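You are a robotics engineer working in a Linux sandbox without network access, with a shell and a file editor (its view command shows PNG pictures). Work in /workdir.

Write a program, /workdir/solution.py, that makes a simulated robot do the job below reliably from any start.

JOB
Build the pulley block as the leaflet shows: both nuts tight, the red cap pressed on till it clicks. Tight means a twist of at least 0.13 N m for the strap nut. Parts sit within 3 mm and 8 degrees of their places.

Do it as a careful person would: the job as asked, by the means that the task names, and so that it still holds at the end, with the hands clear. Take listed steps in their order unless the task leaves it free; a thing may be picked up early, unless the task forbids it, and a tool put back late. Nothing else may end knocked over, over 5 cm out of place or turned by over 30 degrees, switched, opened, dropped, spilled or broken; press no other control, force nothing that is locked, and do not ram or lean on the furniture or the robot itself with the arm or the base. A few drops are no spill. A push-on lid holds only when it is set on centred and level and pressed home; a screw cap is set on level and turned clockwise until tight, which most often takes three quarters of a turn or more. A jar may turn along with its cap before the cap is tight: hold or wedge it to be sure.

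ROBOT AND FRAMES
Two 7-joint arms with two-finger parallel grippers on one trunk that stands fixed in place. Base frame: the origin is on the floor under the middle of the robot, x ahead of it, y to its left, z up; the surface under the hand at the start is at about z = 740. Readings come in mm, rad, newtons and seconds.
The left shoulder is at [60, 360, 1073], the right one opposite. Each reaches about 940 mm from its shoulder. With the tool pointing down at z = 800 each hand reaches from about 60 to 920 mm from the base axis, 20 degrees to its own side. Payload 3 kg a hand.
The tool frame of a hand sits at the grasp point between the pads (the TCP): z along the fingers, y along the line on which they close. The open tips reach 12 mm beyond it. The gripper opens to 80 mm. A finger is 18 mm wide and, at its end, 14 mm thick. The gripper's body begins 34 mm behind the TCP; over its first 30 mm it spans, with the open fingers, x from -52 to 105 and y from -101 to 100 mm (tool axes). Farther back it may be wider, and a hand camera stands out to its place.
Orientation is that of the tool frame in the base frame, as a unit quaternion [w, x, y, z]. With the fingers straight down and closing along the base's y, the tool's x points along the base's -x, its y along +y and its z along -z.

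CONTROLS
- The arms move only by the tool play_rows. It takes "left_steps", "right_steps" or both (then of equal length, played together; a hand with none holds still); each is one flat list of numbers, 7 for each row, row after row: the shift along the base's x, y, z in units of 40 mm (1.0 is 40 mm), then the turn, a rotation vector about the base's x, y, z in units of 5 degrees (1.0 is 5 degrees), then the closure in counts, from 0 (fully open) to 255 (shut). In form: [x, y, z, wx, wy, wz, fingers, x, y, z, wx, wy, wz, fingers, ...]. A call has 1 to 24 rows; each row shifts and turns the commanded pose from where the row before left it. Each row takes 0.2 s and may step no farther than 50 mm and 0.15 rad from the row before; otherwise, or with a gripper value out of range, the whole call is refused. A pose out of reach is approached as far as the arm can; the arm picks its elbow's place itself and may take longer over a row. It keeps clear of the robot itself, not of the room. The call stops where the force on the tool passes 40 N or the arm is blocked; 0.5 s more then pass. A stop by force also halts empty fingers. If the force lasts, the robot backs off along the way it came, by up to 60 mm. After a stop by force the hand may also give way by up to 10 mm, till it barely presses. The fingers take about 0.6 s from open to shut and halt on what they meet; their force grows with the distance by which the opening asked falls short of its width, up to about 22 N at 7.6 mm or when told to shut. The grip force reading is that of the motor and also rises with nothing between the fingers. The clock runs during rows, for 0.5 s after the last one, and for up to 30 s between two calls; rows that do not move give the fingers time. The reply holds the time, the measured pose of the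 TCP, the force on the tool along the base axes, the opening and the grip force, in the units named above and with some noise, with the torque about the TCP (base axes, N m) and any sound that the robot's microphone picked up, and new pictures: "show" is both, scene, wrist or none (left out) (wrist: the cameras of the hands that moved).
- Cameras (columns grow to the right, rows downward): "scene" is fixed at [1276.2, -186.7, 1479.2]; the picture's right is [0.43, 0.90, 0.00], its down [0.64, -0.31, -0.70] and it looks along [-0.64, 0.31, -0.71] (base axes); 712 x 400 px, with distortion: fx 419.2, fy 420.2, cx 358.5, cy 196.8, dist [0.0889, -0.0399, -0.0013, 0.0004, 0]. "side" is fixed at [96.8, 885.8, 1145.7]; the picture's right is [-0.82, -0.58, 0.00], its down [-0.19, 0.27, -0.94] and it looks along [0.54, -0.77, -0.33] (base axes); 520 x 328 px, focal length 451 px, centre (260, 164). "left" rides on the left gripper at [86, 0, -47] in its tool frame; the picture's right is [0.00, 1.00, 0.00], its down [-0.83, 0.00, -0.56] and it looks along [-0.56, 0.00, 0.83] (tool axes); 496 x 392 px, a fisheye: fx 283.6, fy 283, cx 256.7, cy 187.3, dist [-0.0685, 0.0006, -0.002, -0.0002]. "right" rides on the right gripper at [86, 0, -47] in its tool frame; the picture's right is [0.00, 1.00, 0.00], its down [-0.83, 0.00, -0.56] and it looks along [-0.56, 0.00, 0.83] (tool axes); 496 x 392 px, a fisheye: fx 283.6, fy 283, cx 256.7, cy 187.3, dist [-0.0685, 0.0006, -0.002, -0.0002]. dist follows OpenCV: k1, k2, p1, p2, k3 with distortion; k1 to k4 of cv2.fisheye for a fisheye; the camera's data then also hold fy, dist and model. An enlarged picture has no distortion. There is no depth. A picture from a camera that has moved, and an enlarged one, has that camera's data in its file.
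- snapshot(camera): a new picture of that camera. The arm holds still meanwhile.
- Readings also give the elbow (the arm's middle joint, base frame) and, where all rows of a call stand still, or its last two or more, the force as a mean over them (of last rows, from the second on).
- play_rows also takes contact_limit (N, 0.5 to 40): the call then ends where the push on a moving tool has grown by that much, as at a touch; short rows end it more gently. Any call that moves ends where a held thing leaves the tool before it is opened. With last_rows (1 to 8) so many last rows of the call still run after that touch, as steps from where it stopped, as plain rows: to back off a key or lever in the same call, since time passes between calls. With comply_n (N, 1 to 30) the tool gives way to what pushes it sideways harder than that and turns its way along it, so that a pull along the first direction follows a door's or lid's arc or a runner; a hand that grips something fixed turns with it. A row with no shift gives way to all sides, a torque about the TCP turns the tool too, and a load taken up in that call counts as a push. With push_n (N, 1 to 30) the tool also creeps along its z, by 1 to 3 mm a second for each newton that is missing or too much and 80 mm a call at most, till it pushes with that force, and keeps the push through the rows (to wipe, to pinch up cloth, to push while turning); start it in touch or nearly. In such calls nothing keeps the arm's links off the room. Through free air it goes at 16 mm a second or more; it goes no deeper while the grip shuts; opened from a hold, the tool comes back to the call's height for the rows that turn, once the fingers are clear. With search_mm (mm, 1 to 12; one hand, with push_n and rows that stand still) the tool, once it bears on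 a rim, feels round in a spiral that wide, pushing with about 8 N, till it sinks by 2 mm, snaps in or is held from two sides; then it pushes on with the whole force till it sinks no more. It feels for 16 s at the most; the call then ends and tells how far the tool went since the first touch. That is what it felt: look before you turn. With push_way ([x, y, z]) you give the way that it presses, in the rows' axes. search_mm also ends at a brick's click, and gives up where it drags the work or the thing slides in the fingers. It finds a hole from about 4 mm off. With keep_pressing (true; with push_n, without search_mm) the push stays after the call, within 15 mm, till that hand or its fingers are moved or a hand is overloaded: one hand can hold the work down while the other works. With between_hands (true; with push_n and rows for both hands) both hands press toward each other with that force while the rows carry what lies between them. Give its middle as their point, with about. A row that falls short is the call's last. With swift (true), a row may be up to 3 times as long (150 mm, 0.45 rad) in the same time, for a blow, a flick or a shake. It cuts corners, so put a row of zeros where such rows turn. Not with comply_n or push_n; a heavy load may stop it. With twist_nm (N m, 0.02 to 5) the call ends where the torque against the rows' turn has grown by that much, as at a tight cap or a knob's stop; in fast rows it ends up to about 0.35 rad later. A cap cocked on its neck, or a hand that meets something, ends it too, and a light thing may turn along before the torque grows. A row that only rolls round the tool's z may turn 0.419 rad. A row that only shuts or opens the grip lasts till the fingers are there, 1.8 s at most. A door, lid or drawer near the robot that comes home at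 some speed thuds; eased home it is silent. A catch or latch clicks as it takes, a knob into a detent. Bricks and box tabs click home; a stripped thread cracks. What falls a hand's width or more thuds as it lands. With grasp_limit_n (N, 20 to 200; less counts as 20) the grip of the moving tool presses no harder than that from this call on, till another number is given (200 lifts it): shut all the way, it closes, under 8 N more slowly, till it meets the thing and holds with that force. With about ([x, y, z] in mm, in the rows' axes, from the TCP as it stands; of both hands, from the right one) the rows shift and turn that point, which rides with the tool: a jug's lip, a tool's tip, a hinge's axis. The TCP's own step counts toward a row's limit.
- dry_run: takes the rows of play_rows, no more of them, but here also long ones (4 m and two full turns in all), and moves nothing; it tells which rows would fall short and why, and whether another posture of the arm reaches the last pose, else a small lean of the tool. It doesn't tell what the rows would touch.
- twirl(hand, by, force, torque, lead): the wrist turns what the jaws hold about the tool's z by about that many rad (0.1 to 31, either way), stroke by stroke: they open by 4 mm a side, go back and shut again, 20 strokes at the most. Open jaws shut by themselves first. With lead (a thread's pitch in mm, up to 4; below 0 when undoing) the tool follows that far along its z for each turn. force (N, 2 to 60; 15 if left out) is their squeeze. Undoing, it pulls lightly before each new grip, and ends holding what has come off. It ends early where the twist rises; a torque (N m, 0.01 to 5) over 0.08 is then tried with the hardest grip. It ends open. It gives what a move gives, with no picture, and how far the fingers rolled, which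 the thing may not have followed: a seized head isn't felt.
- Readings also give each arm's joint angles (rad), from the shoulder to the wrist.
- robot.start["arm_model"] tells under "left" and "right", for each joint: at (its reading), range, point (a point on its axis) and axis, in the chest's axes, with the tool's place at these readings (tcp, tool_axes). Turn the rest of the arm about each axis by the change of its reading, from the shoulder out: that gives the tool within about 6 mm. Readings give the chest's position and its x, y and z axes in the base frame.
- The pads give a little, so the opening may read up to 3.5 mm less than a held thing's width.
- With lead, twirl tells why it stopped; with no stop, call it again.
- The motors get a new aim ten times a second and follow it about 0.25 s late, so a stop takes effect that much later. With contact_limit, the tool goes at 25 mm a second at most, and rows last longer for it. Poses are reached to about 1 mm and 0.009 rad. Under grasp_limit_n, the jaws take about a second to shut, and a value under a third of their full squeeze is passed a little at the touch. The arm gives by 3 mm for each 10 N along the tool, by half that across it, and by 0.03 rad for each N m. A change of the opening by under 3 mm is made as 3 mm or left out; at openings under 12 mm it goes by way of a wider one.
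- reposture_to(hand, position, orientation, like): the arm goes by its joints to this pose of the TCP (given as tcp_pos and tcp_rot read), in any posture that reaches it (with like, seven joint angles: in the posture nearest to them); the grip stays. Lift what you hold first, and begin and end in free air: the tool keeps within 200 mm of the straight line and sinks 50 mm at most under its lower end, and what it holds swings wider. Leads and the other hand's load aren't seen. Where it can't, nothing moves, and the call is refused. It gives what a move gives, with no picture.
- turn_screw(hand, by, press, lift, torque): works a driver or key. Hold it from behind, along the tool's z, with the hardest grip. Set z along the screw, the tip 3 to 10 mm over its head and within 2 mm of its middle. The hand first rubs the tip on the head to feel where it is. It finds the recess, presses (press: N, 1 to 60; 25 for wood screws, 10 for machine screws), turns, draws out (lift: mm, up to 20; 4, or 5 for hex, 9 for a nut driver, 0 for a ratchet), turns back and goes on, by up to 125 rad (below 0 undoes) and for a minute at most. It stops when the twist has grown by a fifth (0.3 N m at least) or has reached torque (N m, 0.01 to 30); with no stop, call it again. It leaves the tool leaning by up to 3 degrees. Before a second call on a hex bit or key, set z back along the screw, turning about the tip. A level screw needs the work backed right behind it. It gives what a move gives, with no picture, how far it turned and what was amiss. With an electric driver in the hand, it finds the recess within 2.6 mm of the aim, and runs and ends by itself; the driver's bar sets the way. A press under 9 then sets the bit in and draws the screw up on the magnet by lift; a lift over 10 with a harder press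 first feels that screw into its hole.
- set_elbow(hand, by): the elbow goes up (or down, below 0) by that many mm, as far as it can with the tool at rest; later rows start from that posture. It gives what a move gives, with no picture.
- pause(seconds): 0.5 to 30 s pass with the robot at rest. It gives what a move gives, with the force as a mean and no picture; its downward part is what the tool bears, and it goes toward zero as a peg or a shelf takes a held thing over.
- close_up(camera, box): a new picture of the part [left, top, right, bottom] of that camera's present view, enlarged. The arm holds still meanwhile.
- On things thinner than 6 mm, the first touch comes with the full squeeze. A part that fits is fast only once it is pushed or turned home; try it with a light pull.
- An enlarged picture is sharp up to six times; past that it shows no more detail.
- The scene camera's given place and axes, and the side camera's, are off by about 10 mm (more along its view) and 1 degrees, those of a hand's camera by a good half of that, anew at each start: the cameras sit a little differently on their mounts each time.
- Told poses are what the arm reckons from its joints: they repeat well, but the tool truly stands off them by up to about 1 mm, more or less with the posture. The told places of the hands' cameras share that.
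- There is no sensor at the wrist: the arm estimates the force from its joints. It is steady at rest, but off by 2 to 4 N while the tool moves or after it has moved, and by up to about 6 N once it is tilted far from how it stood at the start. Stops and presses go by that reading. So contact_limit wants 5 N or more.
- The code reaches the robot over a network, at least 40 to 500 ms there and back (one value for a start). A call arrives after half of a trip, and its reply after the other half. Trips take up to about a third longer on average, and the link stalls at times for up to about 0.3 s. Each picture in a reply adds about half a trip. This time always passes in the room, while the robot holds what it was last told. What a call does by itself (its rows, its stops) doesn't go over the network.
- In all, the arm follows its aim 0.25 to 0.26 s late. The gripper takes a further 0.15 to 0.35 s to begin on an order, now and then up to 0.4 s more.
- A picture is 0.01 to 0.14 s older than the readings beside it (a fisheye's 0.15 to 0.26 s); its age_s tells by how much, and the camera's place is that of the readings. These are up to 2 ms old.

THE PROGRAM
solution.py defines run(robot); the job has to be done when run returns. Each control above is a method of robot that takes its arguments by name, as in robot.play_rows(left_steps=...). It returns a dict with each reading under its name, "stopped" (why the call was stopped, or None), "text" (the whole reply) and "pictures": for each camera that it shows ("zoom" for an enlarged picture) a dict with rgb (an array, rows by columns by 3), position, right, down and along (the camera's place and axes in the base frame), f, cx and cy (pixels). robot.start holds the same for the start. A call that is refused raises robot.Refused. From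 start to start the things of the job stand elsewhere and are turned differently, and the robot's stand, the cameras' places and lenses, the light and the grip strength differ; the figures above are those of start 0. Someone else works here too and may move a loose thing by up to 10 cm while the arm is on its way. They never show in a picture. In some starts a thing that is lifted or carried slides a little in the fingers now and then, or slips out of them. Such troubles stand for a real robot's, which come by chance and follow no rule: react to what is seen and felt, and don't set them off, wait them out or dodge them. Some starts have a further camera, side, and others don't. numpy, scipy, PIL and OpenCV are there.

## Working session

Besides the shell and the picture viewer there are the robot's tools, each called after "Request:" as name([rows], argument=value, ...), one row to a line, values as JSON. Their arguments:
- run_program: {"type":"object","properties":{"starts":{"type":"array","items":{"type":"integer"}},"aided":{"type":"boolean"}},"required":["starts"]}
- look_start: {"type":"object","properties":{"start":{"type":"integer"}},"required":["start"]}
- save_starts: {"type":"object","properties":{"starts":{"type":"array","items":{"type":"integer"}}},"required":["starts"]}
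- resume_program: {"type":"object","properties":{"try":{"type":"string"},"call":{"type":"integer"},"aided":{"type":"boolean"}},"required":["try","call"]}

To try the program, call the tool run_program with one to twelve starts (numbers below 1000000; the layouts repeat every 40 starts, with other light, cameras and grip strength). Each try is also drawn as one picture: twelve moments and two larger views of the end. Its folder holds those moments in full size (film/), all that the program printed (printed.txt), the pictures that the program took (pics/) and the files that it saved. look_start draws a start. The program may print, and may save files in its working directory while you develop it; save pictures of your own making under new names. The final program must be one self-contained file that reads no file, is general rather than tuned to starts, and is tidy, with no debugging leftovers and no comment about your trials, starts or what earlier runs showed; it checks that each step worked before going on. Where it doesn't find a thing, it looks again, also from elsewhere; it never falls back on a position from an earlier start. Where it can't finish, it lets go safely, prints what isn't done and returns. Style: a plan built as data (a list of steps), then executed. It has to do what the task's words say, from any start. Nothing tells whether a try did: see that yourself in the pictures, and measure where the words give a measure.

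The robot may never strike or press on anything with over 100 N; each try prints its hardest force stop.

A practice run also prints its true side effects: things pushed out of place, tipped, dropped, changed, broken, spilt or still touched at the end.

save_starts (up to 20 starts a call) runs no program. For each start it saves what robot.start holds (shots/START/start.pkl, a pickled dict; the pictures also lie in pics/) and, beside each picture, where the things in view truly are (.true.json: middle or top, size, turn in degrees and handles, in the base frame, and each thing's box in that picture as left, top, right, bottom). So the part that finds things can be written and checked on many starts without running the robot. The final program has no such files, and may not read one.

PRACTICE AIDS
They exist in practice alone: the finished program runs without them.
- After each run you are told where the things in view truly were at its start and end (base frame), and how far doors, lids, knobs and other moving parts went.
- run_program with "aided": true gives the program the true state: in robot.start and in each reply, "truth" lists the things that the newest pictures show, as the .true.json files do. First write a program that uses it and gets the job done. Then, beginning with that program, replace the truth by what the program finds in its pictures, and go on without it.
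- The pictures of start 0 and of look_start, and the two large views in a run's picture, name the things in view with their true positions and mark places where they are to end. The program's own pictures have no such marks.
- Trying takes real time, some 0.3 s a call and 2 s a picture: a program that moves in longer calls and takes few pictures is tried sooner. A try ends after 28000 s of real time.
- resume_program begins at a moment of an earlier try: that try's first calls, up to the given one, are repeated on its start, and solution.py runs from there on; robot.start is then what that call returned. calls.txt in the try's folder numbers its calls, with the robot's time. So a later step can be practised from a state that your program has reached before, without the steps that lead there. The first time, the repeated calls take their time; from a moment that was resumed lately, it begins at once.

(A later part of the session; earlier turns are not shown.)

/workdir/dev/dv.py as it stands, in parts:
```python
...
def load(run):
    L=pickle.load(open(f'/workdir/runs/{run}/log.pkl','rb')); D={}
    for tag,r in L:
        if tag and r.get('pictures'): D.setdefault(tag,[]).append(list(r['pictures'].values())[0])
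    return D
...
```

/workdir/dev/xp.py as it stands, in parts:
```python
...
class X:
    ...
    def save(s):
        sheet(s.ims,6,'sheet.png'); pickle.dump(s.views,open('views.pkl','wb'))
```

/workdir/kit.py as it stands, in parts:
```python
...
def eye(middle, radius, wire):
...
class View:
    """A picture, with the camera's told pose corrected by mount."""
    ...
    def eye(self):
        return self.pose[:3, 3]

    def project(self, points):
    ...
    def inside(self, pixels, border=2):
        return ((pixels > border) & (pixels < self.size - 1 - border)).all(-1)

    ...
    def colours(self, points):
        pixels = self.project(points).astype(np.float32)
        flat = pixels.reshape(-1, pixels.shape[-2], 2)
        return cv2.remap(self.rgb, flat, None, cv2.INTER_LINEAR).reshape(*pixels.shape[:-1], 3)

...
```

View /tmp/a.png

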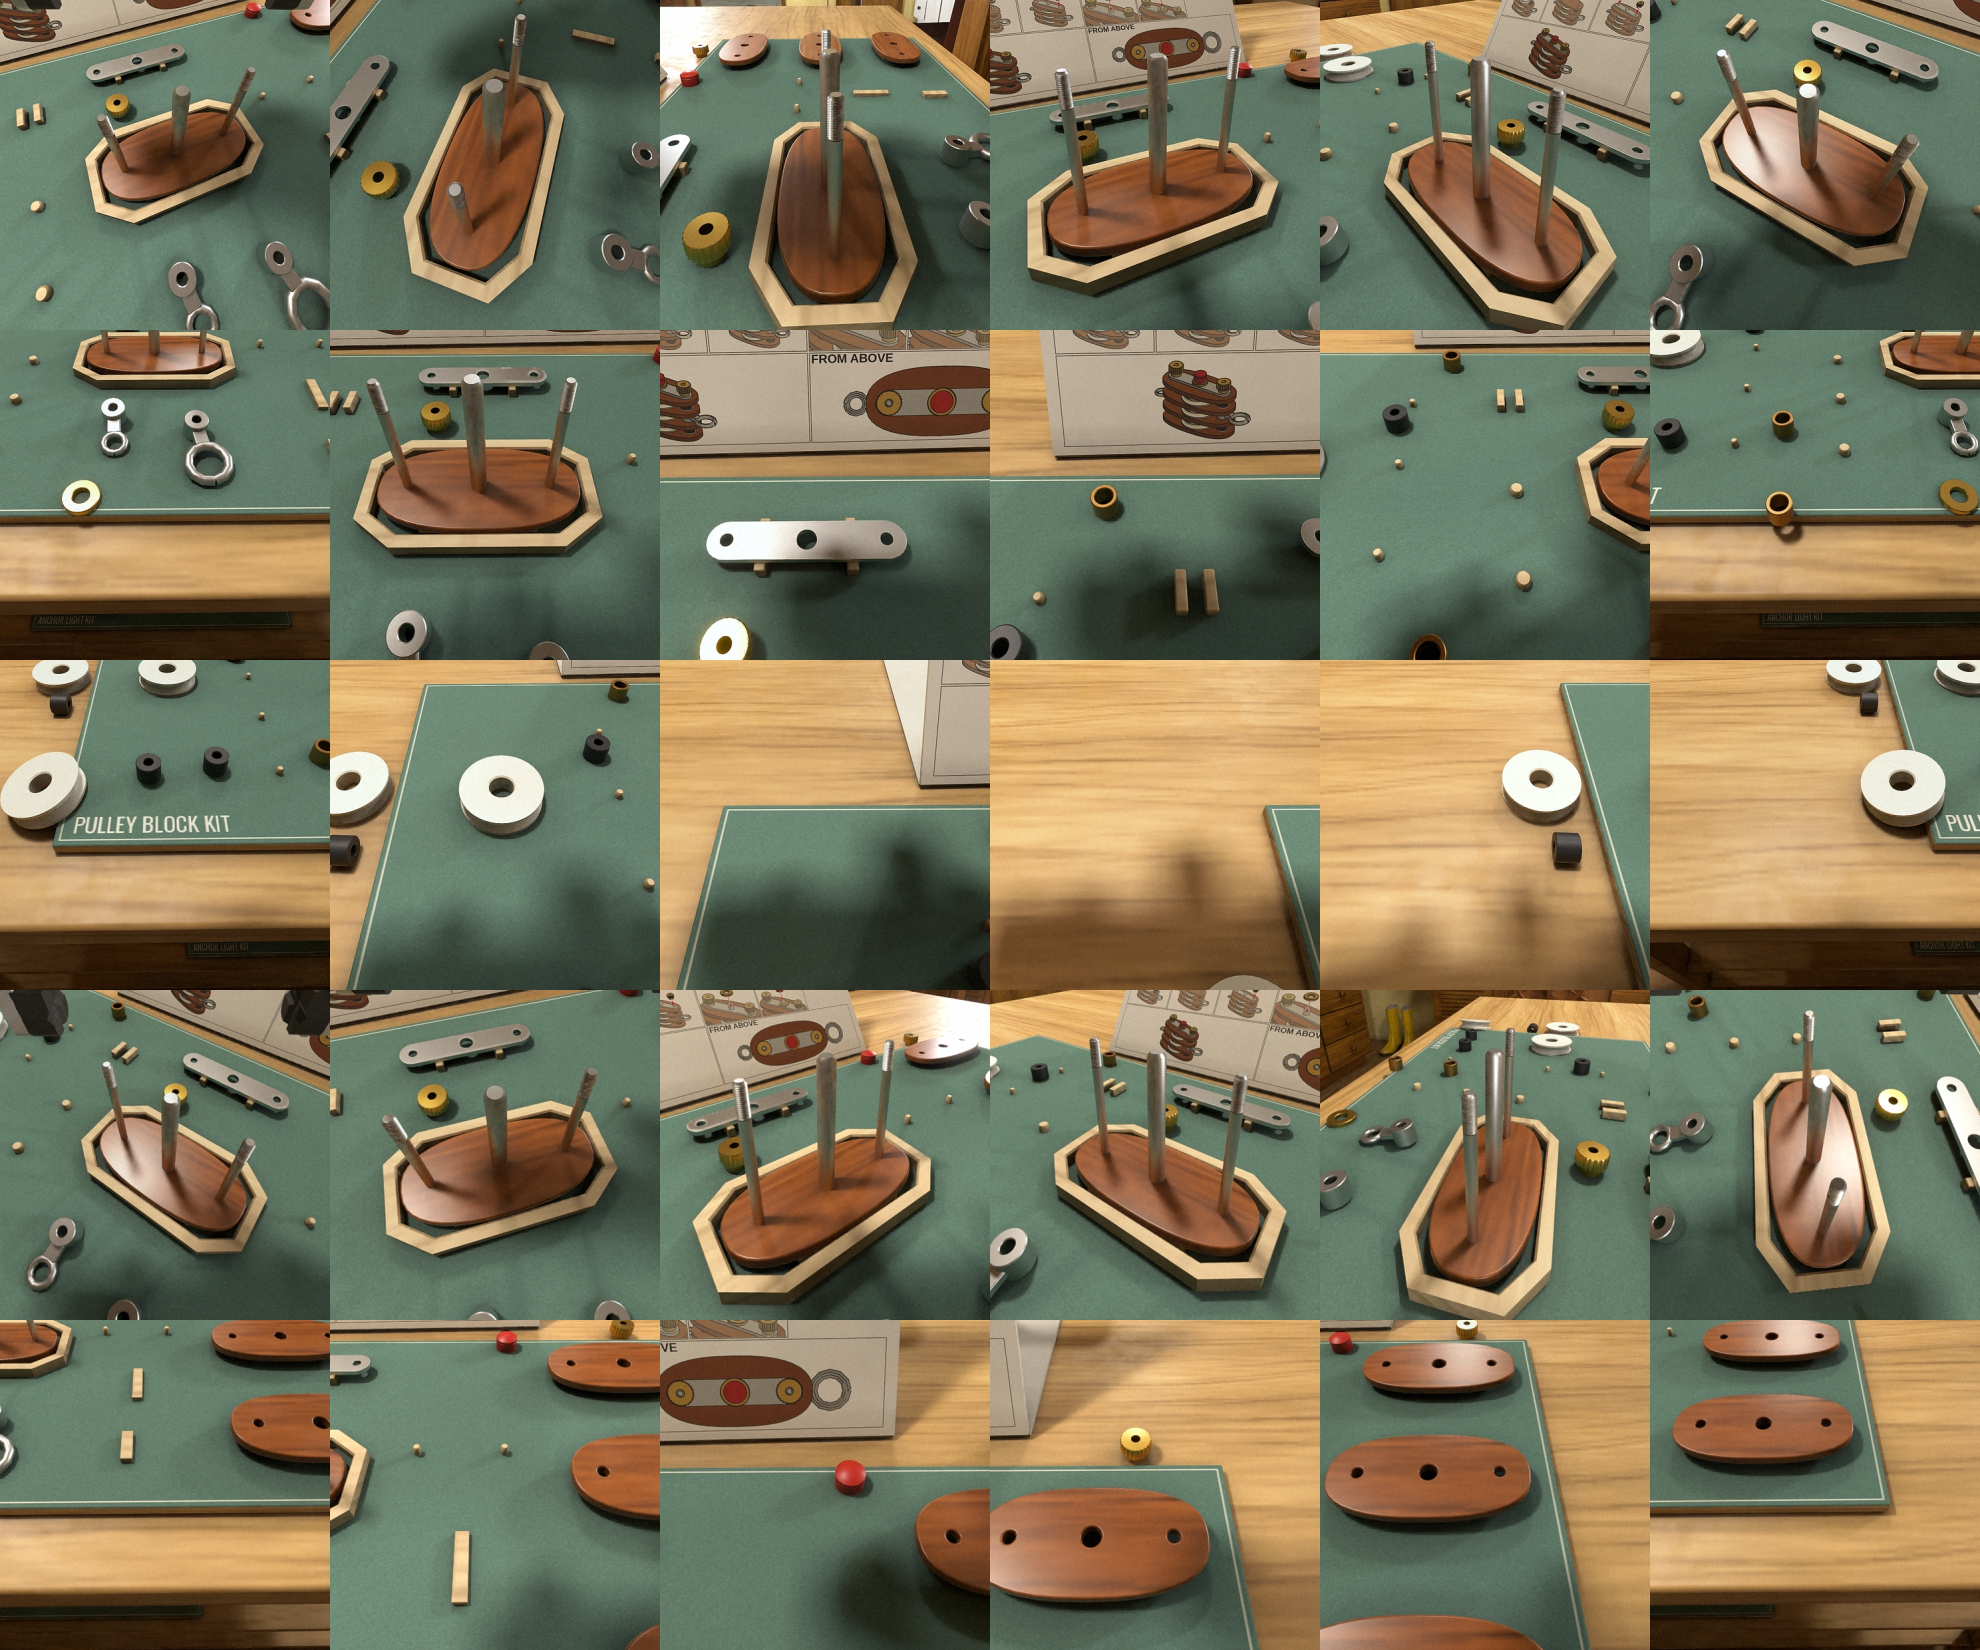

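Request:
run_program(starts=[1,4,6,8,11,12,16,22,23,26,30,31], aided=true)

```text
start 1: the program ran to its end; ended at 95 s after 63 calls; force stops 0; side effects: none; picture: runs/019_start1/film.png
truly, at the start (base frame, mm): bronze bush middle [512.0, 60.0, 756.0], turned -79.0 degrees; white sheave middle [645.0, 222.0, 756.0], turned 72.0 degrees; black spacer middle [774.0, 201.0, 756.0], turned -30.0 degrees; black spacer middle [730.0, 260.0, 756.0], turned 28.0 degrees; teak cheek middle [560.0, -318.0, 760.0], turned -90.0 degrees; bronze bush middle [614.0, 122.0, 756.0], turned 26.0 degrees; white sheave middle [683.0, 369.0, 747.0], turned 74.0 degrees; small becket eye middle [818.0, -171.0, 755.0], turned 115.0 degrees; large head eye middle [569.0, -165.0, 755.0], turned 107.0 degrees; teak cheek middle [665.0, -318.0, 760.0], turned -90.0 degrees; bronze bush middle [526.0, 118.0, 756.0], turned -89.0 degrees; white sheave middle [530.0, 350.0, 747.0], turned 180.0 degrees; black spacer middle [751.0, 323.0, 747.0], turned 93.0 degrees; black spacer middle [526.0, 248.0, 756.0], turned 150.0 degrees; teak cheek middle [770.0, -318.0, 760.0], turned -90.0 degrees; steel strap middle [775.0, -50.0, 759.0], turned -90.0 degrees
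truly, at the end (base frame, mm): bronze bush middle [512.0, 60.0, 756.0], turned -79.0 degrees; white sheave middle [645.0, 222.0, 756.0], turned 72.0 degrees; black spacer middle [774.0, 201.0, 756.0], turned -30.0 degrees; black spacer middle [730.0, 260.0, 756.0], turned 28.0 degrees; teak cheek middle [560.0, -318.0, 760.0], turned -90.0 degrees; bronze bush middle [614.0, 122.0, 756.0], turned 26.0 degrees; white sheave middle [683.0, 369.0, 747.0], turned 74.0 degrees; small becket eye middle [818.0, -171.0, 755.0], turned 115.0 degrees; large head eye middle [569.0, -165.0, 755.0], turned 107.0 degrees; teak cheek middle [665.0, -318.0, 760.0], turned -90.0 degrees; bronze bush middle [526.0, 118.0, 756.0], turned -89.0 degrees; white sheave middle [530.0, 350.0, 747.0], turned 180.0 degrees; black spacer middle [751.0, 323.0, 747.0], turned 93.0 degrees; black spacer middle [526.0, 248.0, 756.0], turned 150.0 degrees; teak cheek middle [770.0, -318.0, 760.0], turned -90.0 degrees; steel strap middle [775.0, -50.0, 759.0], turned -90.0 degrees
0.24 0.58 0.57 0.35 0.39 0.42 [665.74 -49.88 748.81] 90.0 sup 0.59 mis 0.22
0.28 0.31 0.25 0.58 0.31 0.34 [667.77 -50.94 750.25] 91.8 sup 0.34 mis 0.54

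start 4: the program ran to its end; ended at 98 s after 63 calls; force stops 0; side effects: none; picture: runs/019_start4/film.png
truly, at the start (base frame, mm): bronze bush middle [579.0, 67.0, 756.0], turned 155.0 degrees; white sheave middle [578.0, 287.0, 756.0], turned -113.0 degrees; black spacer middle [780.0, 238.0, 756.0], turned -110.0 degrees; black spacer middle [697.0, 349.0, 756.0], turned 1.0 degrees; teak cheek middle [610.0, -268.0, 760.0], turned -90.0 degrees; bronze bush middle [651.0, 178.0, 756.0], turned -25.0 degrees; white sheave middle [671.0, 240.0, 756.0], turned -62.0 degrees; small becket eye middle [633.0, 44.0, 755.0], turned -136.0 degrees; large head eye middle [705.0, -162.0, 755.0], turned -172.0 degrees; teak cheek middle [715.0, -268.0, 760.0], turned -90.0 degrees; bronze bush middle [750.0, 149.0, 756.0], turned 150.0 degrees; white sheave middle [848.0, 367.0, 752.0], turned -135.0 degrees; black spacer middle [819.0, 262.0, 756.0], turned 90.0 degrees; black spacer middle [647.0, 412.0, 747.0], turned 130.0 degrees; teak cheek middle [820.0, -268.0, 760.0], turned -90.0 degrees; steel strap middle [825.0, 0.0, 759.0], turned -90.0 degrees
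truly, at the end (base frame, mm): bronze bush middle [579.0, 67.0, 756.0], turned 155.0 degrees; white sheave middle [578.0, 287.0, 756.0], turned -113.0 degrees; black spacer middle [780.0, 238.0, 756.0], turned -110.0 degrees; black spacer middle [697.0, 349.0, 756.0], turned 1.0 degrees; teak cheek middle [610.0, -268.0, 760.0], turned -90.0 degrees; bronze bush middle [651.0, 178.0, 756.0], turned -25.0 degrees; white sheave middle [671.0, 240.0, 756.0], turned -62.0 degrees; small becket eye middle [633.0, 44.0, 755.0], turned -136.0 degrees; large head eye middle [705.0, -162.0, 755.0], turned -172.0 degrees; teak cheek middle [715.0, -268.0, 760.0], turned -90.0 degrees; bronze bush middle [750.0, 149.0, 756.0], turned 150.0 degrees; white sheave middle [848.0, 367.0, 752.0], turned -135.0 degrees; black spacer middle [819.0, 262.0, 756.0], turned 90.0 degrees; black spacer middle [647.0, 412.0, 747.0], turned 130.0 degrees; teak cheek middle [820.0, -268.0, 760.0], turned -90.0 degrees; steel strap middle [825.0, 0.0, 759.0], turned -90.0 degrees
0.38 0.38 0.41 0.62 0.51 0.58 [716.25   0.75 749.48] 90.2 sup 0.65 mis 0.33
0.52 0.59 0.53 0.56 0.50 0.52 [715.8   -0.47 750.04] 90.0 sup 0.62 mis 0.54

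start 6: the program ran to its end; ended at 90 s after 63 calls; force stops 0; side effects: none; picture: runs/019_start6/film.png
truly, at the start (base frame, mm): bronze bush middle [559.0, 56.0, 756.0], turned 172.0 degrees; white sheave middle [761.0, 314.0, 756.0], turned -66.0 degrees; black spacer middle [786.0, 384.0, 756.0], turned 53.0 degrees; black spacer middle [850.0, 238.0, 756.0], turned -174.0 degrees; teak cheek middle [610.0, -218.0, 760.0], turned -90.0 degrees; bronze bush middle [540.0, 269.0, 747.0], turned -90.0 degrees; white sheave middle [724.0, 404.0, 755.0], turned -108.0 degrees; small becket eye middle [614.0, -53.0, 755.0], turned -99.0 degrees; large head eye middle [624.0, 35.0, 755.0], turned 124.0 degrees; teak cheek middle [715.0, -218.0, 760.0], turned -90.0 degrees; bronze bush middle [866.0, 273.0, 756.0], turned 31.0 degrees; white sheave middle [684.0, 296.0, 756.0], turned -89.0 degrees; black spacer middle [598.0, 449.0, 747.0], turned 96.0 degrees; black spacer middle [745.0, 238.0, 756.0], turned -124.0 degrees; teak cheek middle [820.0, -218.0, 760.0], turned -90.0 degrees; steel strap middle [825.0, 50.0, 759.0], turned -90.0 degrees
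truly, at the end (base frame, mm): bronze bush middle [559.0, 56.0, 756.0], turned 172.0 degrees; white sheave middle [761.0, 314.0, 756.0], turned -66.0 degrees; black spacer middle [786.0, 384.0, 756.0], turned 53.0 degrees; black spacer middle [850.0, 238.0, 756.0], turned -174.0 degrees; teak cheek middle [610.0, -218.0, 760.0], turned -90.0 degrees; bronze bush middle [540.0, 269.0, 747.0], turned -90.0 degrees; white sheave middle [724.0, 404.0, 755.0], turned -108.0 degrees; small becket eye middle [614.0, -53.0, 755.0], turned -99.0 degrees; large head eye middle [624.0, 35.0, 755.0], turned 124.0 degrees; teak cheek middle [715.0, -218.0, 760.0], turned -90.0 degrees; bronze bush middle [866.0, 273.0, 756.0], turned 31.0 degrees; white sheave middle [684.0, 296.0, 756.0], turned -89.0 degrees; black spacer middle [598.0, 449.0, 747.0], turned 96.0 degrees; black spacer middle [745.0, 238.0, 756.0], turned -124.0 degrees; teak cheek middle [820.0, -218.0, 760.0], turned -90.0 degrees; steel strap middle [825.0, 50.0, 759.0], turned -90.0 degrees
0.44 0.50 0.41 0.57 0.43 0.62 [715.03  50.61 748.58] 90.1 sup 0.61 mis 0.21
0.28 0.34 0.28 0.51 0.41 0.36 [716.34  50.38 747.67] 91.5 sup 0.37 mis 0.64

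start 8: the program ran to its end; ended at 90 s after 63 calls; force stops 0; side effects: none; picture: runs/019_start8/film.png
truly, at the start (base frame, mm): bronze bush middle [480.0, 139.0, 756.0], turned -122.0 degrees; white sheave middle [544.0, 322.0, 756.0], turned 148.0 degrees; black spacer middle [633.0, 315.0, 756.0], turned -29.0 degrees; black spacer middle [494.0, 260.0, 756.0], turned 90.0 degrees; teak cheek middle [510.0, -218.0, 760.0], turned -90.0 degrees; bronze bush middle [472.0, -18.0, 756.0], turned 168.0 degrees; white sheave middle [469.0, 460.0, 747.0], turned 19.0 degrees; small becket eye middle [487.0, 40.0, 755.0], turned 28.0 degrees; large head eye middle [657.0, -53.0, 755.0], turned -164.0 degrees; teak cheek middle [615.0, -218.0, 760.0], turned -90.0 degrees; bronze bush middle [548.0, 166.0, 756.0], turned -123.0 degrees; white sheave middle [672.0, 426.0, 752.0], turned -63.0 degrees; black spacer middle [612.0, 234.0, 756.0], turned -173.0 degrees; black spacer middle [752.0, 448.0, 747.0], turned -79.0 degrees; teak cheek middle [720.0, -218.0, 760.0], turned -90.0 degrees; steel strap middle [725.0, 50.0, 759.0], turned -90.0 degrees
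truly, at the end (base frame, mm): bronze bush middle [480.0, 139.0, 756.0], turned -122.0 degrees; white sheave middle [544.0, 322.0, 756.0], turned 148.0 degrees; black spacer middle [633.0, 315.0, 756.0], turned -29.0 degrees; black spacer middle [494.0, 260.0, 756.0], turned 90.0 degrees; teak cheek middle [510.0, -218.0, 760.0], turned -90.0 degrees; bronze bush middle [472.0, -18.0, 756.0], turned 168.0 degrees; white sheave middle [469.0, 460.0, 747.0], turned 19.0 degrees; small becket eye middle [487.0, 40.0, 755.0], turned 28.0 degrees; large head eye middle [657.0, -53.0, 755.0], turned -164.0 degrees; teak cheek middle [615.0, -218.0, 760.0], turned -90.0 degrees; bronze bush middle [548.0, 166.0, 756.0], turned -123.0 degrees; white sheave middle [672.0, 426.0, 752.0], turned -63.0 degrees; black spacer middle [612.0, 234.0, 756.0], turned -173.0 degrees; black spacer middle [752.0, 448.0, 747.0], turned -79.0 degrees; teak cheek middle [720.0, -218.0, 760.0], turned -90.0 degrees; steel strap middle [725.0, 50.0, 759.0], turned -90.0 degrees
0.36 0.56 0.47 0.59 0.56 0.71 [614.72  51.39 749.64] 90.1 sup 0.60 mis 0.41
0.39 0.54 0.41 0.47 0.42 0.44 [614.58  50.63 748.84] 90.1 sup 0.60 mis 0.57

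start 11: the program ran to its end; ended at 87 s after 63 calls; force stops 0; side effects: none; picture: runs/019_start11/film.png
truly, at the start (base frame, mm): bronze bush middle [737.0, 201.0, 756.0], turned 6.0 degrees; white sheave middle [665.0, 390.0, 756.0], turned -90.0 degrees; black spacer middle [621.0, 334.0, 756.0], turned 87.0 degrees; black spacer middle [775.0, 291.0, 756.0], turned 119.0 degrees; teak cheek middle [660.0, -168.0, 760.0], turned -90.0 degrees; bronze bush middle [648.0, 247.0, 756.0], turned -54.0 degrees; white sheave middle [737.0, 497.0, 747.0], turned -70.0 degrees; small becket eye middle [699.0, -68.0, 755.0], turned 162.0 degrees; large head eye middle [642.0, 91.0, 755.0], turned 90.0 degrees; teak cheek middle [765.0, -168.0, 760.0], turned -90.0 degrees; bronze bush middle [887.0, 203.0, 756.0], turned 95.0 degrees; white sheave middle [771.0, 364.0, 756.0], turned -46.0 degrees; black spacer middle [839.0, 420.0, 756.0], turned 72.0 degrees; black spacer middle [845.0, 475.0, 747.0], turned -14.0 degrees; teak cheek middle [870.0, -168.0, 760.0], turned -90.0 degrees; steel strap middle [875.0, 100.0, 759.0], turned -90.0 degrees
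truly, at the end (base frame, mm): bronze bush middle [737.0, 201.0, 756.0], turned 6.0 degrees; white sheave middle [665.0, 390.0, 756.0], turned -90.0 degrees; black spacer middle [621.0, 334.0, 756.0], turned 87.0 degrees; black spacer middle [775.0, 291.0, 756.0], turned 119.0 degrees; teak cheek middle [660.0, -168.0, 760.0], turned -90.0 degrees; bronze bush middle [648.0, 247.0, 756.0], turned -54.0 degrees; white sheave middle [737.0, 497.0, 747.0], turned -70.0 degrees; small becket eye middle [699.0, -68.0, 755.0], turned 162.0 degrees; large head eye middle [642.0, 91.0, 755.0], turned 90.0 degrees; teak cheek middle [765.0, -168.0, 760.0], turned -90.0 degrees; bronze bush middle [887.0, 203.0, 756.0], turned 95.0 degrees; white sheave middle [771.0, 364.0, 756.0], turned -46.0 degrees; black spacer middle [839.0, 420.0, 756.0], turned 72.0 degrees; black spacer middle [845.0, 475.0, 747.0], turned -14.0 degrees; teak cheek middle [870.0, -168.0, 760.0], turned -90.0 degrees; steel strap middle [875.0, 100.0, 759.0], turned -90.0 degrees
0.31 0.45 0.36 0.40 0.51 0.59 [764.93 100.23 749.47] 90.0 sup 0.56 mis 0.43
0.36 0.50 0.41 0.55 0.48 0.48 [765.51  99.74 749.8 ] 89.9 sup 0.58 mis 0.33

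start 12: the program ran to its end; ended at 95 s after 63 calls; force stops 0; side effects: none; picture: runs/019_start12/film.png
truly, at the start (base frame, mm): bronze bush middle [737.0, 184.0, 756.0], turned 76.0 degrees; white sheave middle [647.0, 339.0, 756.0], turned -5.0 degrees; black spacer middle [711.0, 464.0, 747.0], turned -47.0 degrees; black spacer middle [583.0, 321.0, 756.0], turned -135.0 degrees; teak cheek middle [610.0, -218.0, 760.0], turned -90.0 degrees; bronze bush middle [638.0, 179.0, 756.0], turned 35.0 degrees; white sheave middle [741.0, 313.0, 756.0], turned -134.0 degrees; small becket eye middle [579.0, -20.0, 755.0], turned -150.0 degrees; large head eye middle [623.0, -93.0, 756.0], turned 6.0 degrees; teak cheek middle [715.0, -218.0, 760.0], turned -90.0 degrees; bronze bush middle [690.0, 143.0, 756.0], turned -2.0 degrees; white sheave middle [825.0, 409.0, 754.0], turned -47.0 degrees; black spacer middle [591.0, 280.0, 756.0], turned 172.0 degrees; black spacer middle [817.0, 337.0, 756.0], turned -116.0 degrees; teak cheek middle [820.0, -218.0, 760.0], turned -90.0 degrees; steel strap middle [825.0, 50.0, 759.0], turned -90.0 degrees
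truly, at the end (base frame, mm): bronze bush middle [737.0, 184.0, 756.0], turned 76.0 degrees; white sheave middle [647.0, 339.0, 756.0], turned -5.0 degrees; black spacer middle [711.0, 464.0, 747.0], turned -47.0 degrees; black spacer middle [583.0, 321.0, 756.0], turned -135.0 degrees; teak cheek middle [610.0, -218.0, 760.0], turned -90.0 degrees; bronze bush middle [638.0, 179.0, 756.0], turned 35.0 degrees; white sheave middle [741.0, 313.0, 756.0], turned -134.0 degrees; small becket eye middle [579.0, -20.0, 755.0], turned -150.0 degrees; large head eye middle [623.0, -93.0, 756.0], turned 6.0 degrees; teak cheek middle [715.0, -218.0, 760.0], turned -90.0 degrees; bronze bush middle [690.0, 143.0, 756.0], turned -2.0 degrees; white sheave middle [825.0, 409.0, 754.0], turned -47.0 degrees; black spacer middle [591.0, 280.0, 756.0], turned 172.0 degrees; black spacer middle [817.0, 337.0, 756.0], turned -116.0 degrees; teak cheek middle [820.0, -218.0, 760.0], turned -90.0 degrees; steel strap middle [825.0, 50.0, 759.0], turned -90.0 degrees
0.25 0.67 0.55 0.62 0.49 0.59 [714.52  50.85 748.22] 89.9 sup 0.63 mis 0.39
0.35 0.45 0.38 0.58 0.50 0.63 [715.07  50.3  749.97] 89.9 sup 0.56 mis 0.35

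start 16: the program ran to its end; ended at 84 s after 63 calls; force stops 0; side effects: none; picture: runs/019_start16/film.png
truly, at the start (base frame, mm): bronze bush middle [665.0, 219.0, 756.0], turned 6.0 degrees; white sheave middle [486.0, 416.0, 756.0], turned -155.0 degrees; black spacer middle [647.0, 389.0, 756.0], turned 163.0 degrees; black spacer middle [514.0, 518.0, 747.0], turned -17.0 degrees; teak cheek middle [510.0, -168.0, 760.0], turned -90.0 degrees; bronze bush middle [566.0, 249.0, 756.0], turned -139.0 degrees; white sheave middle [571.0, 364.0, 756.0], turned -96.0 degrees; small becket eye middle [490.0, 32.0, 755.0], turned -150.0 degrees; large head eye middle [527.0, -59.0, 755.0], turned 144.0 degrees; teak cheek middle [615.0, -168.0, 760.0], turned -90.0 degrees; bronze bush middle [441.0, 197.0, 747.0], turned -89.0 degrees; white sheave middle [715.0, 390.0, 756.0], turned -90.0 degrees; black spacer middle [701.0, 446.0, 756.0], turned 98.0 degrees; black spacer middle [508.0, 333.0, 756.0], turned -7.0 degrees; teak cheek middle [720.0, -168.0, 760.0], turned -90.0 degrees; steel strap middle [725.0, 100.0, 759.0], turned -90.0 degrees
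truly, at the end (base frame, mm): bronze bush middle [665.0, 219.0, 756.0], turned 6.0 degrees; white sheave middle [486.0, 416.0, 756.0], turned -155.0 degrees; black spacer middle [647.0, 389.0, 756.0], turned 163.0 degrees; black spacer middle [514.0, 518.0, 747.0], turned -17.0 degrees; teak cheek middle [510.0, -168.0, 760.0], turned -90.0 degrees; bronze bush middle [566.0, 249.0, 756.0], turned -139.0 degrees; white sheave middle [571.0, 364.0, 756.0], turned -96.0 degrees; small becket eye middle [490.0, 32.0, 755.0], turned -150.0 degrees; large head eye middle [527.0, -59.0, 755.0], turned 144.0 degrees; teak cheek middle [615.0, -168.0, 760.0], turned -90.0 degrees; bronze bush middle [441.0, 197.0, 747.0], turned -89.0 degrees; white sheave middle [715.0, 390.0, 756.0], turned -90.0 degrees; black spacer middle [701.0, 446.0, 756.0], turned 98.0 degrees; black spacer middle [508.0, 333.0, 756.0], turned -7.0 degrees; teak cheek middle [720.0, -168.0, 760.0], turned -90.0 degrees; steel strap middle [725.0, 100.0, 759.0], turned -90.0 degrees
0.36 0.45 0.41 0.34 0.38 0.42 [614.71 100.34 749.87] 89.5 sup 0.57 mis 0.51
0.44 0.58 0.54 0.52 0.45 0.54 [614.54 100.46 748.85] 90.0 sup 0.62 mis 0.32

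start 22: the program ran to its end; ended at 78 s after 63 calls; force stops 0; side effects: none; picture: runs/019_start22/film.png
truly, at the start (base frame, mm): bronze bush middle [703.0, 69.0, 756.0], turned 177.0 degrees; white sheave middle [532.0, 287.0, 756.0], turned 134.0 degrees; black spacer middle [592.0, 144.0, 756.0], turned 167.0 degrees; black spacer middle [729.0, 151.0, 756.0], turned 124.0 degrees; teak cheek middle [560.0, -318.0, 760.0], turned -90.0 degrees; bronze bush middle [515.0, 160.0, 756.0], turned 172.0 degrees; white sheave middle [731.0, 215.0, 756.0], turned -107.0 degrees; small becket eye middle [581.0, -84.0, 755.0], turned -41.0 degrees; large head eye middle [536.0, -22.0, 755.0], turned 7.0 degrees; teak cheek middle [665.0, -318.0, 760.0], turned -90.0 degrees; bronze bush middle [837.0, 173.0, 747.0], turned 88.0 degrees; white sheave middle [650.0, 338.0, 747.0], turned 7.0 degrees; black spacer middle [775.0, 156.0, 756.0], turned -177.0 degrees; black spacer middle [719.0, 322.0, 748.0], turned 180.0 degrees; teak cheek middle [770.0, -318.0, 760.0], turned -90.0 degrees; steel strap middle [775.0, -50.0, 759.0], turned -90.0 degrees
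truly, at the end (base frame, mm): bronze bush middle [703.0, 69.0, 756.0], turned 177.0 degrees; white sheave middle [532.0, 287.0, 756.0], turned 134.0 degrees; black spacer middle [592.0, 144.0, 756.0], turned 167.0 degrees; black spacer middle [729.0, 151.0, 756.0], turned 124.0 degrees; teak cheek middle [560.0, -318.0, 760.0], turned -90.0 degrees; bronze bush middle [515.0, 160.0, 756.0], turned 172.0 degrees; white sheave middle [731.0, 215.0, 756.0], turned -107.0 degrees; small becket eye middle [581.0, -84.0, 755.0], turned -41.0 degrees; large head eye middle [536.0, -22.0, 755.0], turned 7.0 degrees; teak cheek middle [665.0, -318.0, 760.0], turned -90.0 degrees; bronze bush middle [837.0, 173.0, 747.0], turned 88.0 degrees; white sheave middle [650.0, 338.0, 747.0], turned 7.0 degrees; black spacer middle [775.0, 156.0, 756.0], turned -177.0 degrees; black spacer middle [719.0, 322.0, 748.0], turned 180.0 degrees; teak cheek middle [770.0, -318.0, 760.0], turned -90.0 degrees; steel strap middle [775.0, -50.0, 759.0], turned -90.0 degrees
0.47 0.52 0.41 0.46 0.42 0.58 [665.19 -49.81 748.31] 90.1 sup 0.55 mis 0.50
0.36 0.47 0.42 0.53 0.50 0.65 [664.95 -48.64 750.  ] 90.0 sup 0.60 mis 0.39

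start 23: the program ran to its end; ended at 80 s after 63 calls; force stops 0; side effects: none; picture: runs/019_start23/film.png
truly, at the start (base frame, mm): bronze bush middle [454.0, 46.0, 756.0], turned -115.0 degrees; white sheave middle [451.0, 224.0, 756.0], turned 118.0 degrees; black spacer middle [417.0, 334.0, 747.0], turned -160.0 degrees; black spacer middle [491.0, 326.0, 748.0], turned 170.0 degrees; teak cheek middle [460.0, -318.0, 760.0], turned -90.0 degrees; bronze bush middle [409.0, -71.0, 756.0], turned 64.0 degrees; white sheave middle [552.0, 135.0, 756.0], turned -146.0 degrees; small becket eye middle [444.0, -124.0, 755.0], turned -59.0 degrees; large head eye middle [452.0, -6.0, 755.0], turned -12.0 degrees; teak cheek middle [565.0, -318.0, 760.0], turned -90.0 degrees; bronze bush middle [429.0, 109.0, 756.0], turned -41.0 degrees; white sheave middle [697.0, 315.0, 753.0], turned -34.0 degrees; black spacer middle [639.0, 187.0, 756.0], turned 133.0 degrees; black spacer middle [635.0, 249.0, 756.0], turned 15.0 degrees; teak cheek middle [670.0, -318.0, 760.0], turned -90.0 degrees; steel strap middle [675.0, -50.0, 759.0], turned -90.0 degrees
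truly, at the end (base frame, mm): bronze bush middle [454.0, 46.0, 756.0], turned -115.0 degrees; white sheave middle [451.0, 224.0, 756.0], turned 118.0 degrees; black spacer middle [417.0, 334.0, 747.0], turned -160.0 degrees; black spacer middle [491.0, 326.0, 748.0], turned 170.0 degrees; teak cheek middle [460.0, -318.0, 760.0], turned -90.0 degrees; bronze bush middle [409.0, -71.0, 756.0], turned 64.0 degrees; white sheave middle [552.0, 135.0, 756.0], turned -146.0 degrees; small becket eye middle [444.0, -124.0, 755.0], turned -59.0 degrees; large head eye middle [452.0, -6.0, 755.0], turned -12.0 degrees; teak cheek middle [565.0, -318.0, 760.0], turned -90.0 degrees; bronze bush middle [429.0, 109.0, 756.0], turned -41.0 degrees; white sheave middle [697.0, 315.0, 753.0], turned -34.0 degrees; black spacer middle [639.0, 187.0, 756.0], turned 133.0 degrees; black spacer middle [635.0, 249.0, 756.0], turned 15.0 degrees; teak cheek middle [670.0, -318.0, 760.0], turned -90.0 degrees; steel strap middle [675.0, -50.0, 759.0], turned -90.0 degrees
0.34 0.43 0.44 0.40 0.32 0.37 [564.66 -50.53 751.08] 89.6 sup 0.43 mis 0.73
0.33 0.50 0.39 0.49 0.49 0.55 [564.92 -50.21 750.97] 90.3 sup 0.56 mis 0.49

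start 26: the program ran to its end; ended at 79 s after 63 calls; force stops 0; side effects: none; picture: runs/019_start26/film.png
truly, at the start (base frame, mm): bronze bush middle [473.0, 1.0, 756.0], turned -113.0 degrees; white sheave middle [538.0, 468.0, 747.0], turned 53.0 degrees; black spacer middle [549.0, 281.0, 756.0], turned 89.0 degrees; black spacer middle [474.0, 424.0, 748.0], turned -180.0 degrees; teak cheek middle [510.0, -218.0, 760.0], turned -90.0 degrees; bronze bush middle [457.0, 287.0, 756.0], turned 169.0 degrees; white sheave middle [613.0, 318.0, 756.0], turned 79.0 degrees; small becket eye middle [516.0, 104.0, 755.0], turned -116.0 degrees; large head eye middle [532.0, -63.0, 755.0], turned 105.0 degrees; teak cheek middle [615.0, -218.0, 760.0], turned -90.0 degrees; bronze bush middle [648.0, 149.0, 756.0], turned 171.0 degrees; white sheave middle [734.0, 297.0, 756.0], turned 174.0 degrees; black spacer middle [677.0, 452.0, 747.0], turned 117.0 degrees; black spacer middle [646.0, 421.0, 748.0], turned 9.0 degrees; teak cheek middle [720.0, -218.0, 760.0], turned -90.0 degrees; steel strap middle [725.0, 50.0, 759.0], turned -90.0 degrees
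truly, at the end (base frame, mm): bronze bush middle [473.0, 1.0, 756.0], turned -113.0 degrees; white sheave middle [538.0, 468.0, 747.0], turned 53.0 degrees; black spacer middle [549.0, 281.0, 756.0], turned 89.0 degrees; black spacer middle [474.0, 424.0, 748.0], turned -180.0 degrees; teak cheek middle [510.0, -218.0, 760.0], turned -90.0 degrees; bronze bush middle [457.0, 287.0, 756.0], turned 169.0 degrees; white sheave middle [613.0, 318.0, 756.0], turned 79.0 degrees; small becket eye middle [516.0, 104.0, 755.0], turned -116.0 degrees; large head eye middle [532.0, -63.0, 755.0], turned 105.0 degrees; teak cheek middle [615.0, -218.0, 760.0], turned -90.0 degrees; bronze bush middle [648.0, 149.0, 756.0], turned 171.0 degrees; white sheave middle [734.0, 297.0, 756.0], turned 174.0 degrees; black spacer middle [677.0, 452.0, 747.0], turned 117.0 degrees; black spacer middle [646.0, 421.0, 748.0], turned 9.0 degrees; teak cheek middle [720.0, -218.0, 760.0], turned -90.0 degrees; steel strap middle [725.0, 50.0, 759.0], turned -90.0 degrees
0.34 0.49 0.42 0.54 0.51 0.63 [614.86  49.64 749.69] 90.0 sup 0.60 mis 0.32
0.29 0.58 0.54 0.38 0.34 0.33 [615.32  50.04 748.84] 89.9 sup 0.58 mis 0.35

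start 30: the program ran to its end; ended at 73 s after 63 calls; force stops 0; side effects: none; picture: runs/019_start30/film.png
truly, at the start (base frame, mm): bronze bush middle [726.0, 185.0, 756.0], turned -140.0 degrees; white sheave middle [576.0, 325.0, 756.0], turned -7.0 degrees; black spacer middle [778.0, 415.0, 748.0], turned 174.0 degrees; black spacer middle [823.0, 245.0, 756.0], turned 147.0 degrees; teak cheek middle [610.0, -218.0, 760.0], turned -90.0 degrees; bronze bush middle [871.0, 288.0, 756.0], turned -121.0 degrees; white sheave middle [791.0, 337.0, 756.0], turned -46.0 degrees; small becket eye middle [724.0, -103.0, 755.0], turned -92.0 degrees; large head eye middle [610.0, 112.0, 755.0], turned 4.0 degrees; teak cheek middle [715.0, -218.0, 760.0], turned -90.0 degrees; bronze bush middle [616.0, 225.0, 756.0], turned -167.0 degrees; white sheave middle [750.0, 466.0, 747.0], turned 94.0 degrees; black spacer middle [650.0, 432.0, 747.0], turned -137.0 degrees; black spacer middle [571.0, 458.0, 747.0], turned -178.0 degrees; teak cheek middle [820.0, -218.0, 760.0], turned -90.0 degrees; steel strap middle [825.0, 50.0, 759.0], turned -90.0 degrees
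truly, at the end (base frame, mm): bronze bush middle [726.0, 185.0, 756.0], turned -140.0 degrees; white sheave middle [576.0, 325.0, 756.0], turned -7.0 degrees; black spacer middle [778.0, 415.0, 748.0], turned 174.0 degrees; black spacer middle [823.0, 245.0, 756.0], turned 147.0 degrees; teak cheek middle [610.0, -218.0, 760.0], turned -90.0 degrees; bronze bush middle [871.0, 288.0, 756.0], turned -121.0 degrees; white sheave middle [791.0, 337.0, 756.0], turned -46.0 degrees; small becket eye middle [724.0, -103.0, 755.0], turned -92.0 degrees; large head eye middle [610.0, 112.0, 755.0], turned 4.0 degrees; teak cheek middle [715.0, -218.0, 760.0], turned -90.0 degrees; bronze bush middle [616.0, 225.0, 756.0], turned -167.0 degrees; white sheave middle [750.0, 466.0, 747.0], turned 94.0 degrees; black spacer middle [650.0, 432.0, 747.0], turned -137.0 degrees; black spacer middle [571.0, 458.0, 747.0], turned -178.0 degrees; teak cheek middle [820.0, -218.0, 760.0], turned -90.0 degrees; steel strap middle [825.0, 50.0, 759.0], turned -90.0 degrees
0.36 0.48 0.42 0.38 0.42 0.54 [714.75  51.24 747.22] 90.4 sup 0.60 mis 0.72
0.43 0.57 0.57 0.57 0.52 0.52 [715.47  50.08 748.89] 89.9 sup 0.59 mis 0.31

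start 31: the program ran to its end; ended at 78 s after 63 calls; force stops 0; side effects: none; picture: runs/019_start31/film.png
truly, at the start (base frame, mm): bronze bush middle [712.0, 195.0, 756.0], turned 59.0 degrees; white sheave middle [521.0, 373.0, 756.0], turned -118.0 degrees; black spacer middle [628.0, 392.0, 756.0], turned 120.0 degrees; black spacer middle [674.0, 282.0, 756.0], turned 72.0 degrees; teak cheek middle [560.0, -218.0, 760.0], turned -90.0 degrees; bronze bush middle [506.0, 221.0, 756.0], turned -15.0 degrees; white sheave middle [665.0, 340.0, 756.0], turned -90.0 degrees; small becket eye middle [578.0, -3.0, 755.0], turned -162.0 degrees; large head eye middle [725.0, -68.0, 755.0], turned 88.0 degrees; teak cheek middle [665.0, -218.0, 760.0], turned -90.0 degrees; bronze bush middle [510.0, 80.0, 756.0], turned -70.0 degrees; white sheave middle [747.0, 360.0, 756.0], turned -67.0 degrees; black spacer middle [587.0, 236.0, 756.0], turned 33.0 degrees; black spacer middle [580.0, 467.0, 747.0], turned -176.0 degrees; teak cheek middle [770.0, -218.0, 760.0], turned -90.0 degrees; steel strap middle [775.0, 50.0, 759.0], turned -90.0 degrees
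truly, at the end (base frame, mm): bronze bush middle [712.0, 195.0, 756.0], turned 59.0 degrees; white sheave middle [521.0, 373.0, 756.0], turned -118.0 degrees; black spacer middle [628.0, 392.0, 756.0], turned 120.0 degrees; black spacer middle [674.0, 282.0, 756.0], turned 72.0 degrees; teak cheek middle [560.0, -218.0, 760.0], turned -90.0 degrees; bronze bush middle [506.0, 221.0, 756.0], turned -15.0 degrees; white sheave middle [665.0, 340.0, 756.0], turned -90.0 degrees; small becket eye middle [578.0, -3.0, 755.0], turned -162.0 degrees; large head eye middle [725.0, -68.0, 755.0], turned 88.0 degrees; teak cheek middle [665.0, -218.0, 760.0], turned -90.0 degrees; bronze bush middle [510.0, 80.0, 756.0], turned -70.0 degrees; white sheave middle [747.0, 360.0, 756.0], turned -67.0 degrees; black spacer middle [587.0, 236.0, 756.0], turned 33.0 degrees; black spacer middle [580.0, 467.0, 747.0], turned -176.0 degrees; teak cheek middle [770.0, -218.0, 760.0], turned -90.0 degrees; steel strap middle [775.0, 50.0, 759.0], turned -90.0 degrees
0.27 0.34 0.40 0.41 0.34 0.36 [664.93  51.77 749.68] 89.6 sup 0.54 mis 0.43
0.42 0.55 0.42 0.58 0.55 0.60 [664.65  50.91 749.76] 89.9 sup 0.60 mis 0.85
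```

```bash
cd /workdir; ls -la --time-style=full-iso runs/019_*/{solution.py,log.pkl} | cut -c30-140
```

```text
7661 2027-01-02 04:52:38.177570443 +0000 runs/019_start1/log.pkl
2104 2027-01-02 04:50:44.865419808 +0000 runs/019_start1/solution.py
7652 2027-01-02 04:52:33.829570284 +0000 runs/019_start11/log.pkl
2104 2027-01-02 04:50:44.655068170 +0000 runs/019_start11/solution.py
7652 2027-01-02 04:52:56.861571125 +0000 runs/019_start12/log.pkl
2104 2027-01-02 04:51:04.452784120 +0000 runs/019_start12/solution.py
7652 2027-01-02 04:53:11.277571652 +0000 runs/019_start16/log.pkl
2104 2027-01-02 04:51:27.683454335 +0000 runs/019_start16/solution.py
7661 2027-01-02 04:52:49.893570871 +0000 runs/019_start22/log.pkl
2104 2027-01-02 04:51:04.991690988 +0000 runs/019_start22/solution.py
7661 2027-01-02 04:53:08.273571543 +0000 runs/019_start23/log.pkl
2104 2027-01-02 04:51:27.900884853 +0000 runs/019_start23/solution.py
7652 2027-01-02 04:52:47.613570787 +0000 runs/019_start26/log.pkl
2104 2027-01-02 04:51:04.877491945 +0000 runs/019_start26/solution.py
7652 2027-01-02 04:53:06.689571485 +0000 runs/019_start30/log.pkl
2104 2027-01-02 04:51:28.104229890 +0000 runs/019_start30/solution.py
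7652 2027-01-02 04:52:49.213570846 +0000 runs/019_start31/log.pkl
2104 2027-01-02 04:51:04.584535122 +0000 runs/019_start31/solution.py
7661 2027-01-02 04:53:21.737572035 +0000 runs/019_start4/log.pkl
2104 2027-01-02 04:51:27.543527864 +0000 runs/019_start4/solution.py
7652 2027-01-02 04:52:36.621570386 +0000 runs/019_start6/log.pkl
2104 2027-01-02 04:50:45.040755307 +0000 runs/019_start6/solution.py
7652 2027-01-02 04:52:30.889570176 +0000 runs/019_start8/log.pkl
2104 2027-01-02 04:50:44.375137037 +0000 runs/019_start8/solution.py
```

```bash
cd /workdir; cat >> dev/dv.py <<'E'
def survey_log(run):
    L=pickle.load(open(f'/workdir/runs/{run}/log.pkl','rb'))
    M={l[1]:l[2] for l in L if l[0]=='fit'}; B={l[1]:l[3] for l in L if l[0]=='fit'}
    cal={s:[View(l[2],M[s]) for l in L if l[0]=='cal' and l[1]==s] for s in M}
    tiles=[]
    for l in L:
        if l[0]=='tile': v=View(l[2],M[l[1]]); v.side=l[1]; v.truth=l[4]; v.tool=l[3]; tiles.append(v)
    return cal,tiles,B,M,L
E
cat > /tmp/m.py <<'E'
from dv import *
cal,tiles,B,M,L=survey_log('019_start4')
print([t for t in tiles[0].truth][:1])
J=np.array([715,0,749.])
# mosaic at z = mat + 6
n=2.2; xs=np.arange(260,-215,-1/n); ys=np.arange(380,-380,-1/n)
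P=np.dstack([np.tile(xs[:,None],(1,len(ys))),np.tile(ys,(len(xs),1)),np.zeros((len(xs),len(ys)))])+J
best=np.full(P.shape[:2],1e9); out=np.zeros(P.shape,np.uint8)
for v in tiles:
    px=v.project(P); d=np.linalg.norm(P[...,:2]-v.eye[:2],axis=-1); ok=v.inside(px)&(d<best)
    out[ok]=v.colours(P)[ok]; best[ok]=d[ok]
ov=out.copy()
for g in range(-400,400,20):
    cv2.line(ov,(0,int((260-g)*n)),(3000,int((260-g)*n)),(255,255,0),1); cv2.line(ov,(int((380-g)*n),0),(int((380-g)*n),3000),(255,255,0),1)
    if g%40==0: cv2.putText(out,str(g),(2,int((260-g)*n)),0,.4,(255,255,255)); cv2.putText(out,str(g),(int((380-g)*n),10),0,.4,(0,0,0))
Image.fromarray(cv2.addWeighted(out,.85,ov,.15,0)).save('/tmp/a.png')
E
./py /tmp/m.py
```

```text
[{'name': 'bronze bush', 'centre': [579.0, 67.0, 756.0], 'size': [16.0, 16.0, 14.0], 'yaw': 155.0, 'tilt': 0, 'foot_top_z': [749.0, 763.0]}]
```

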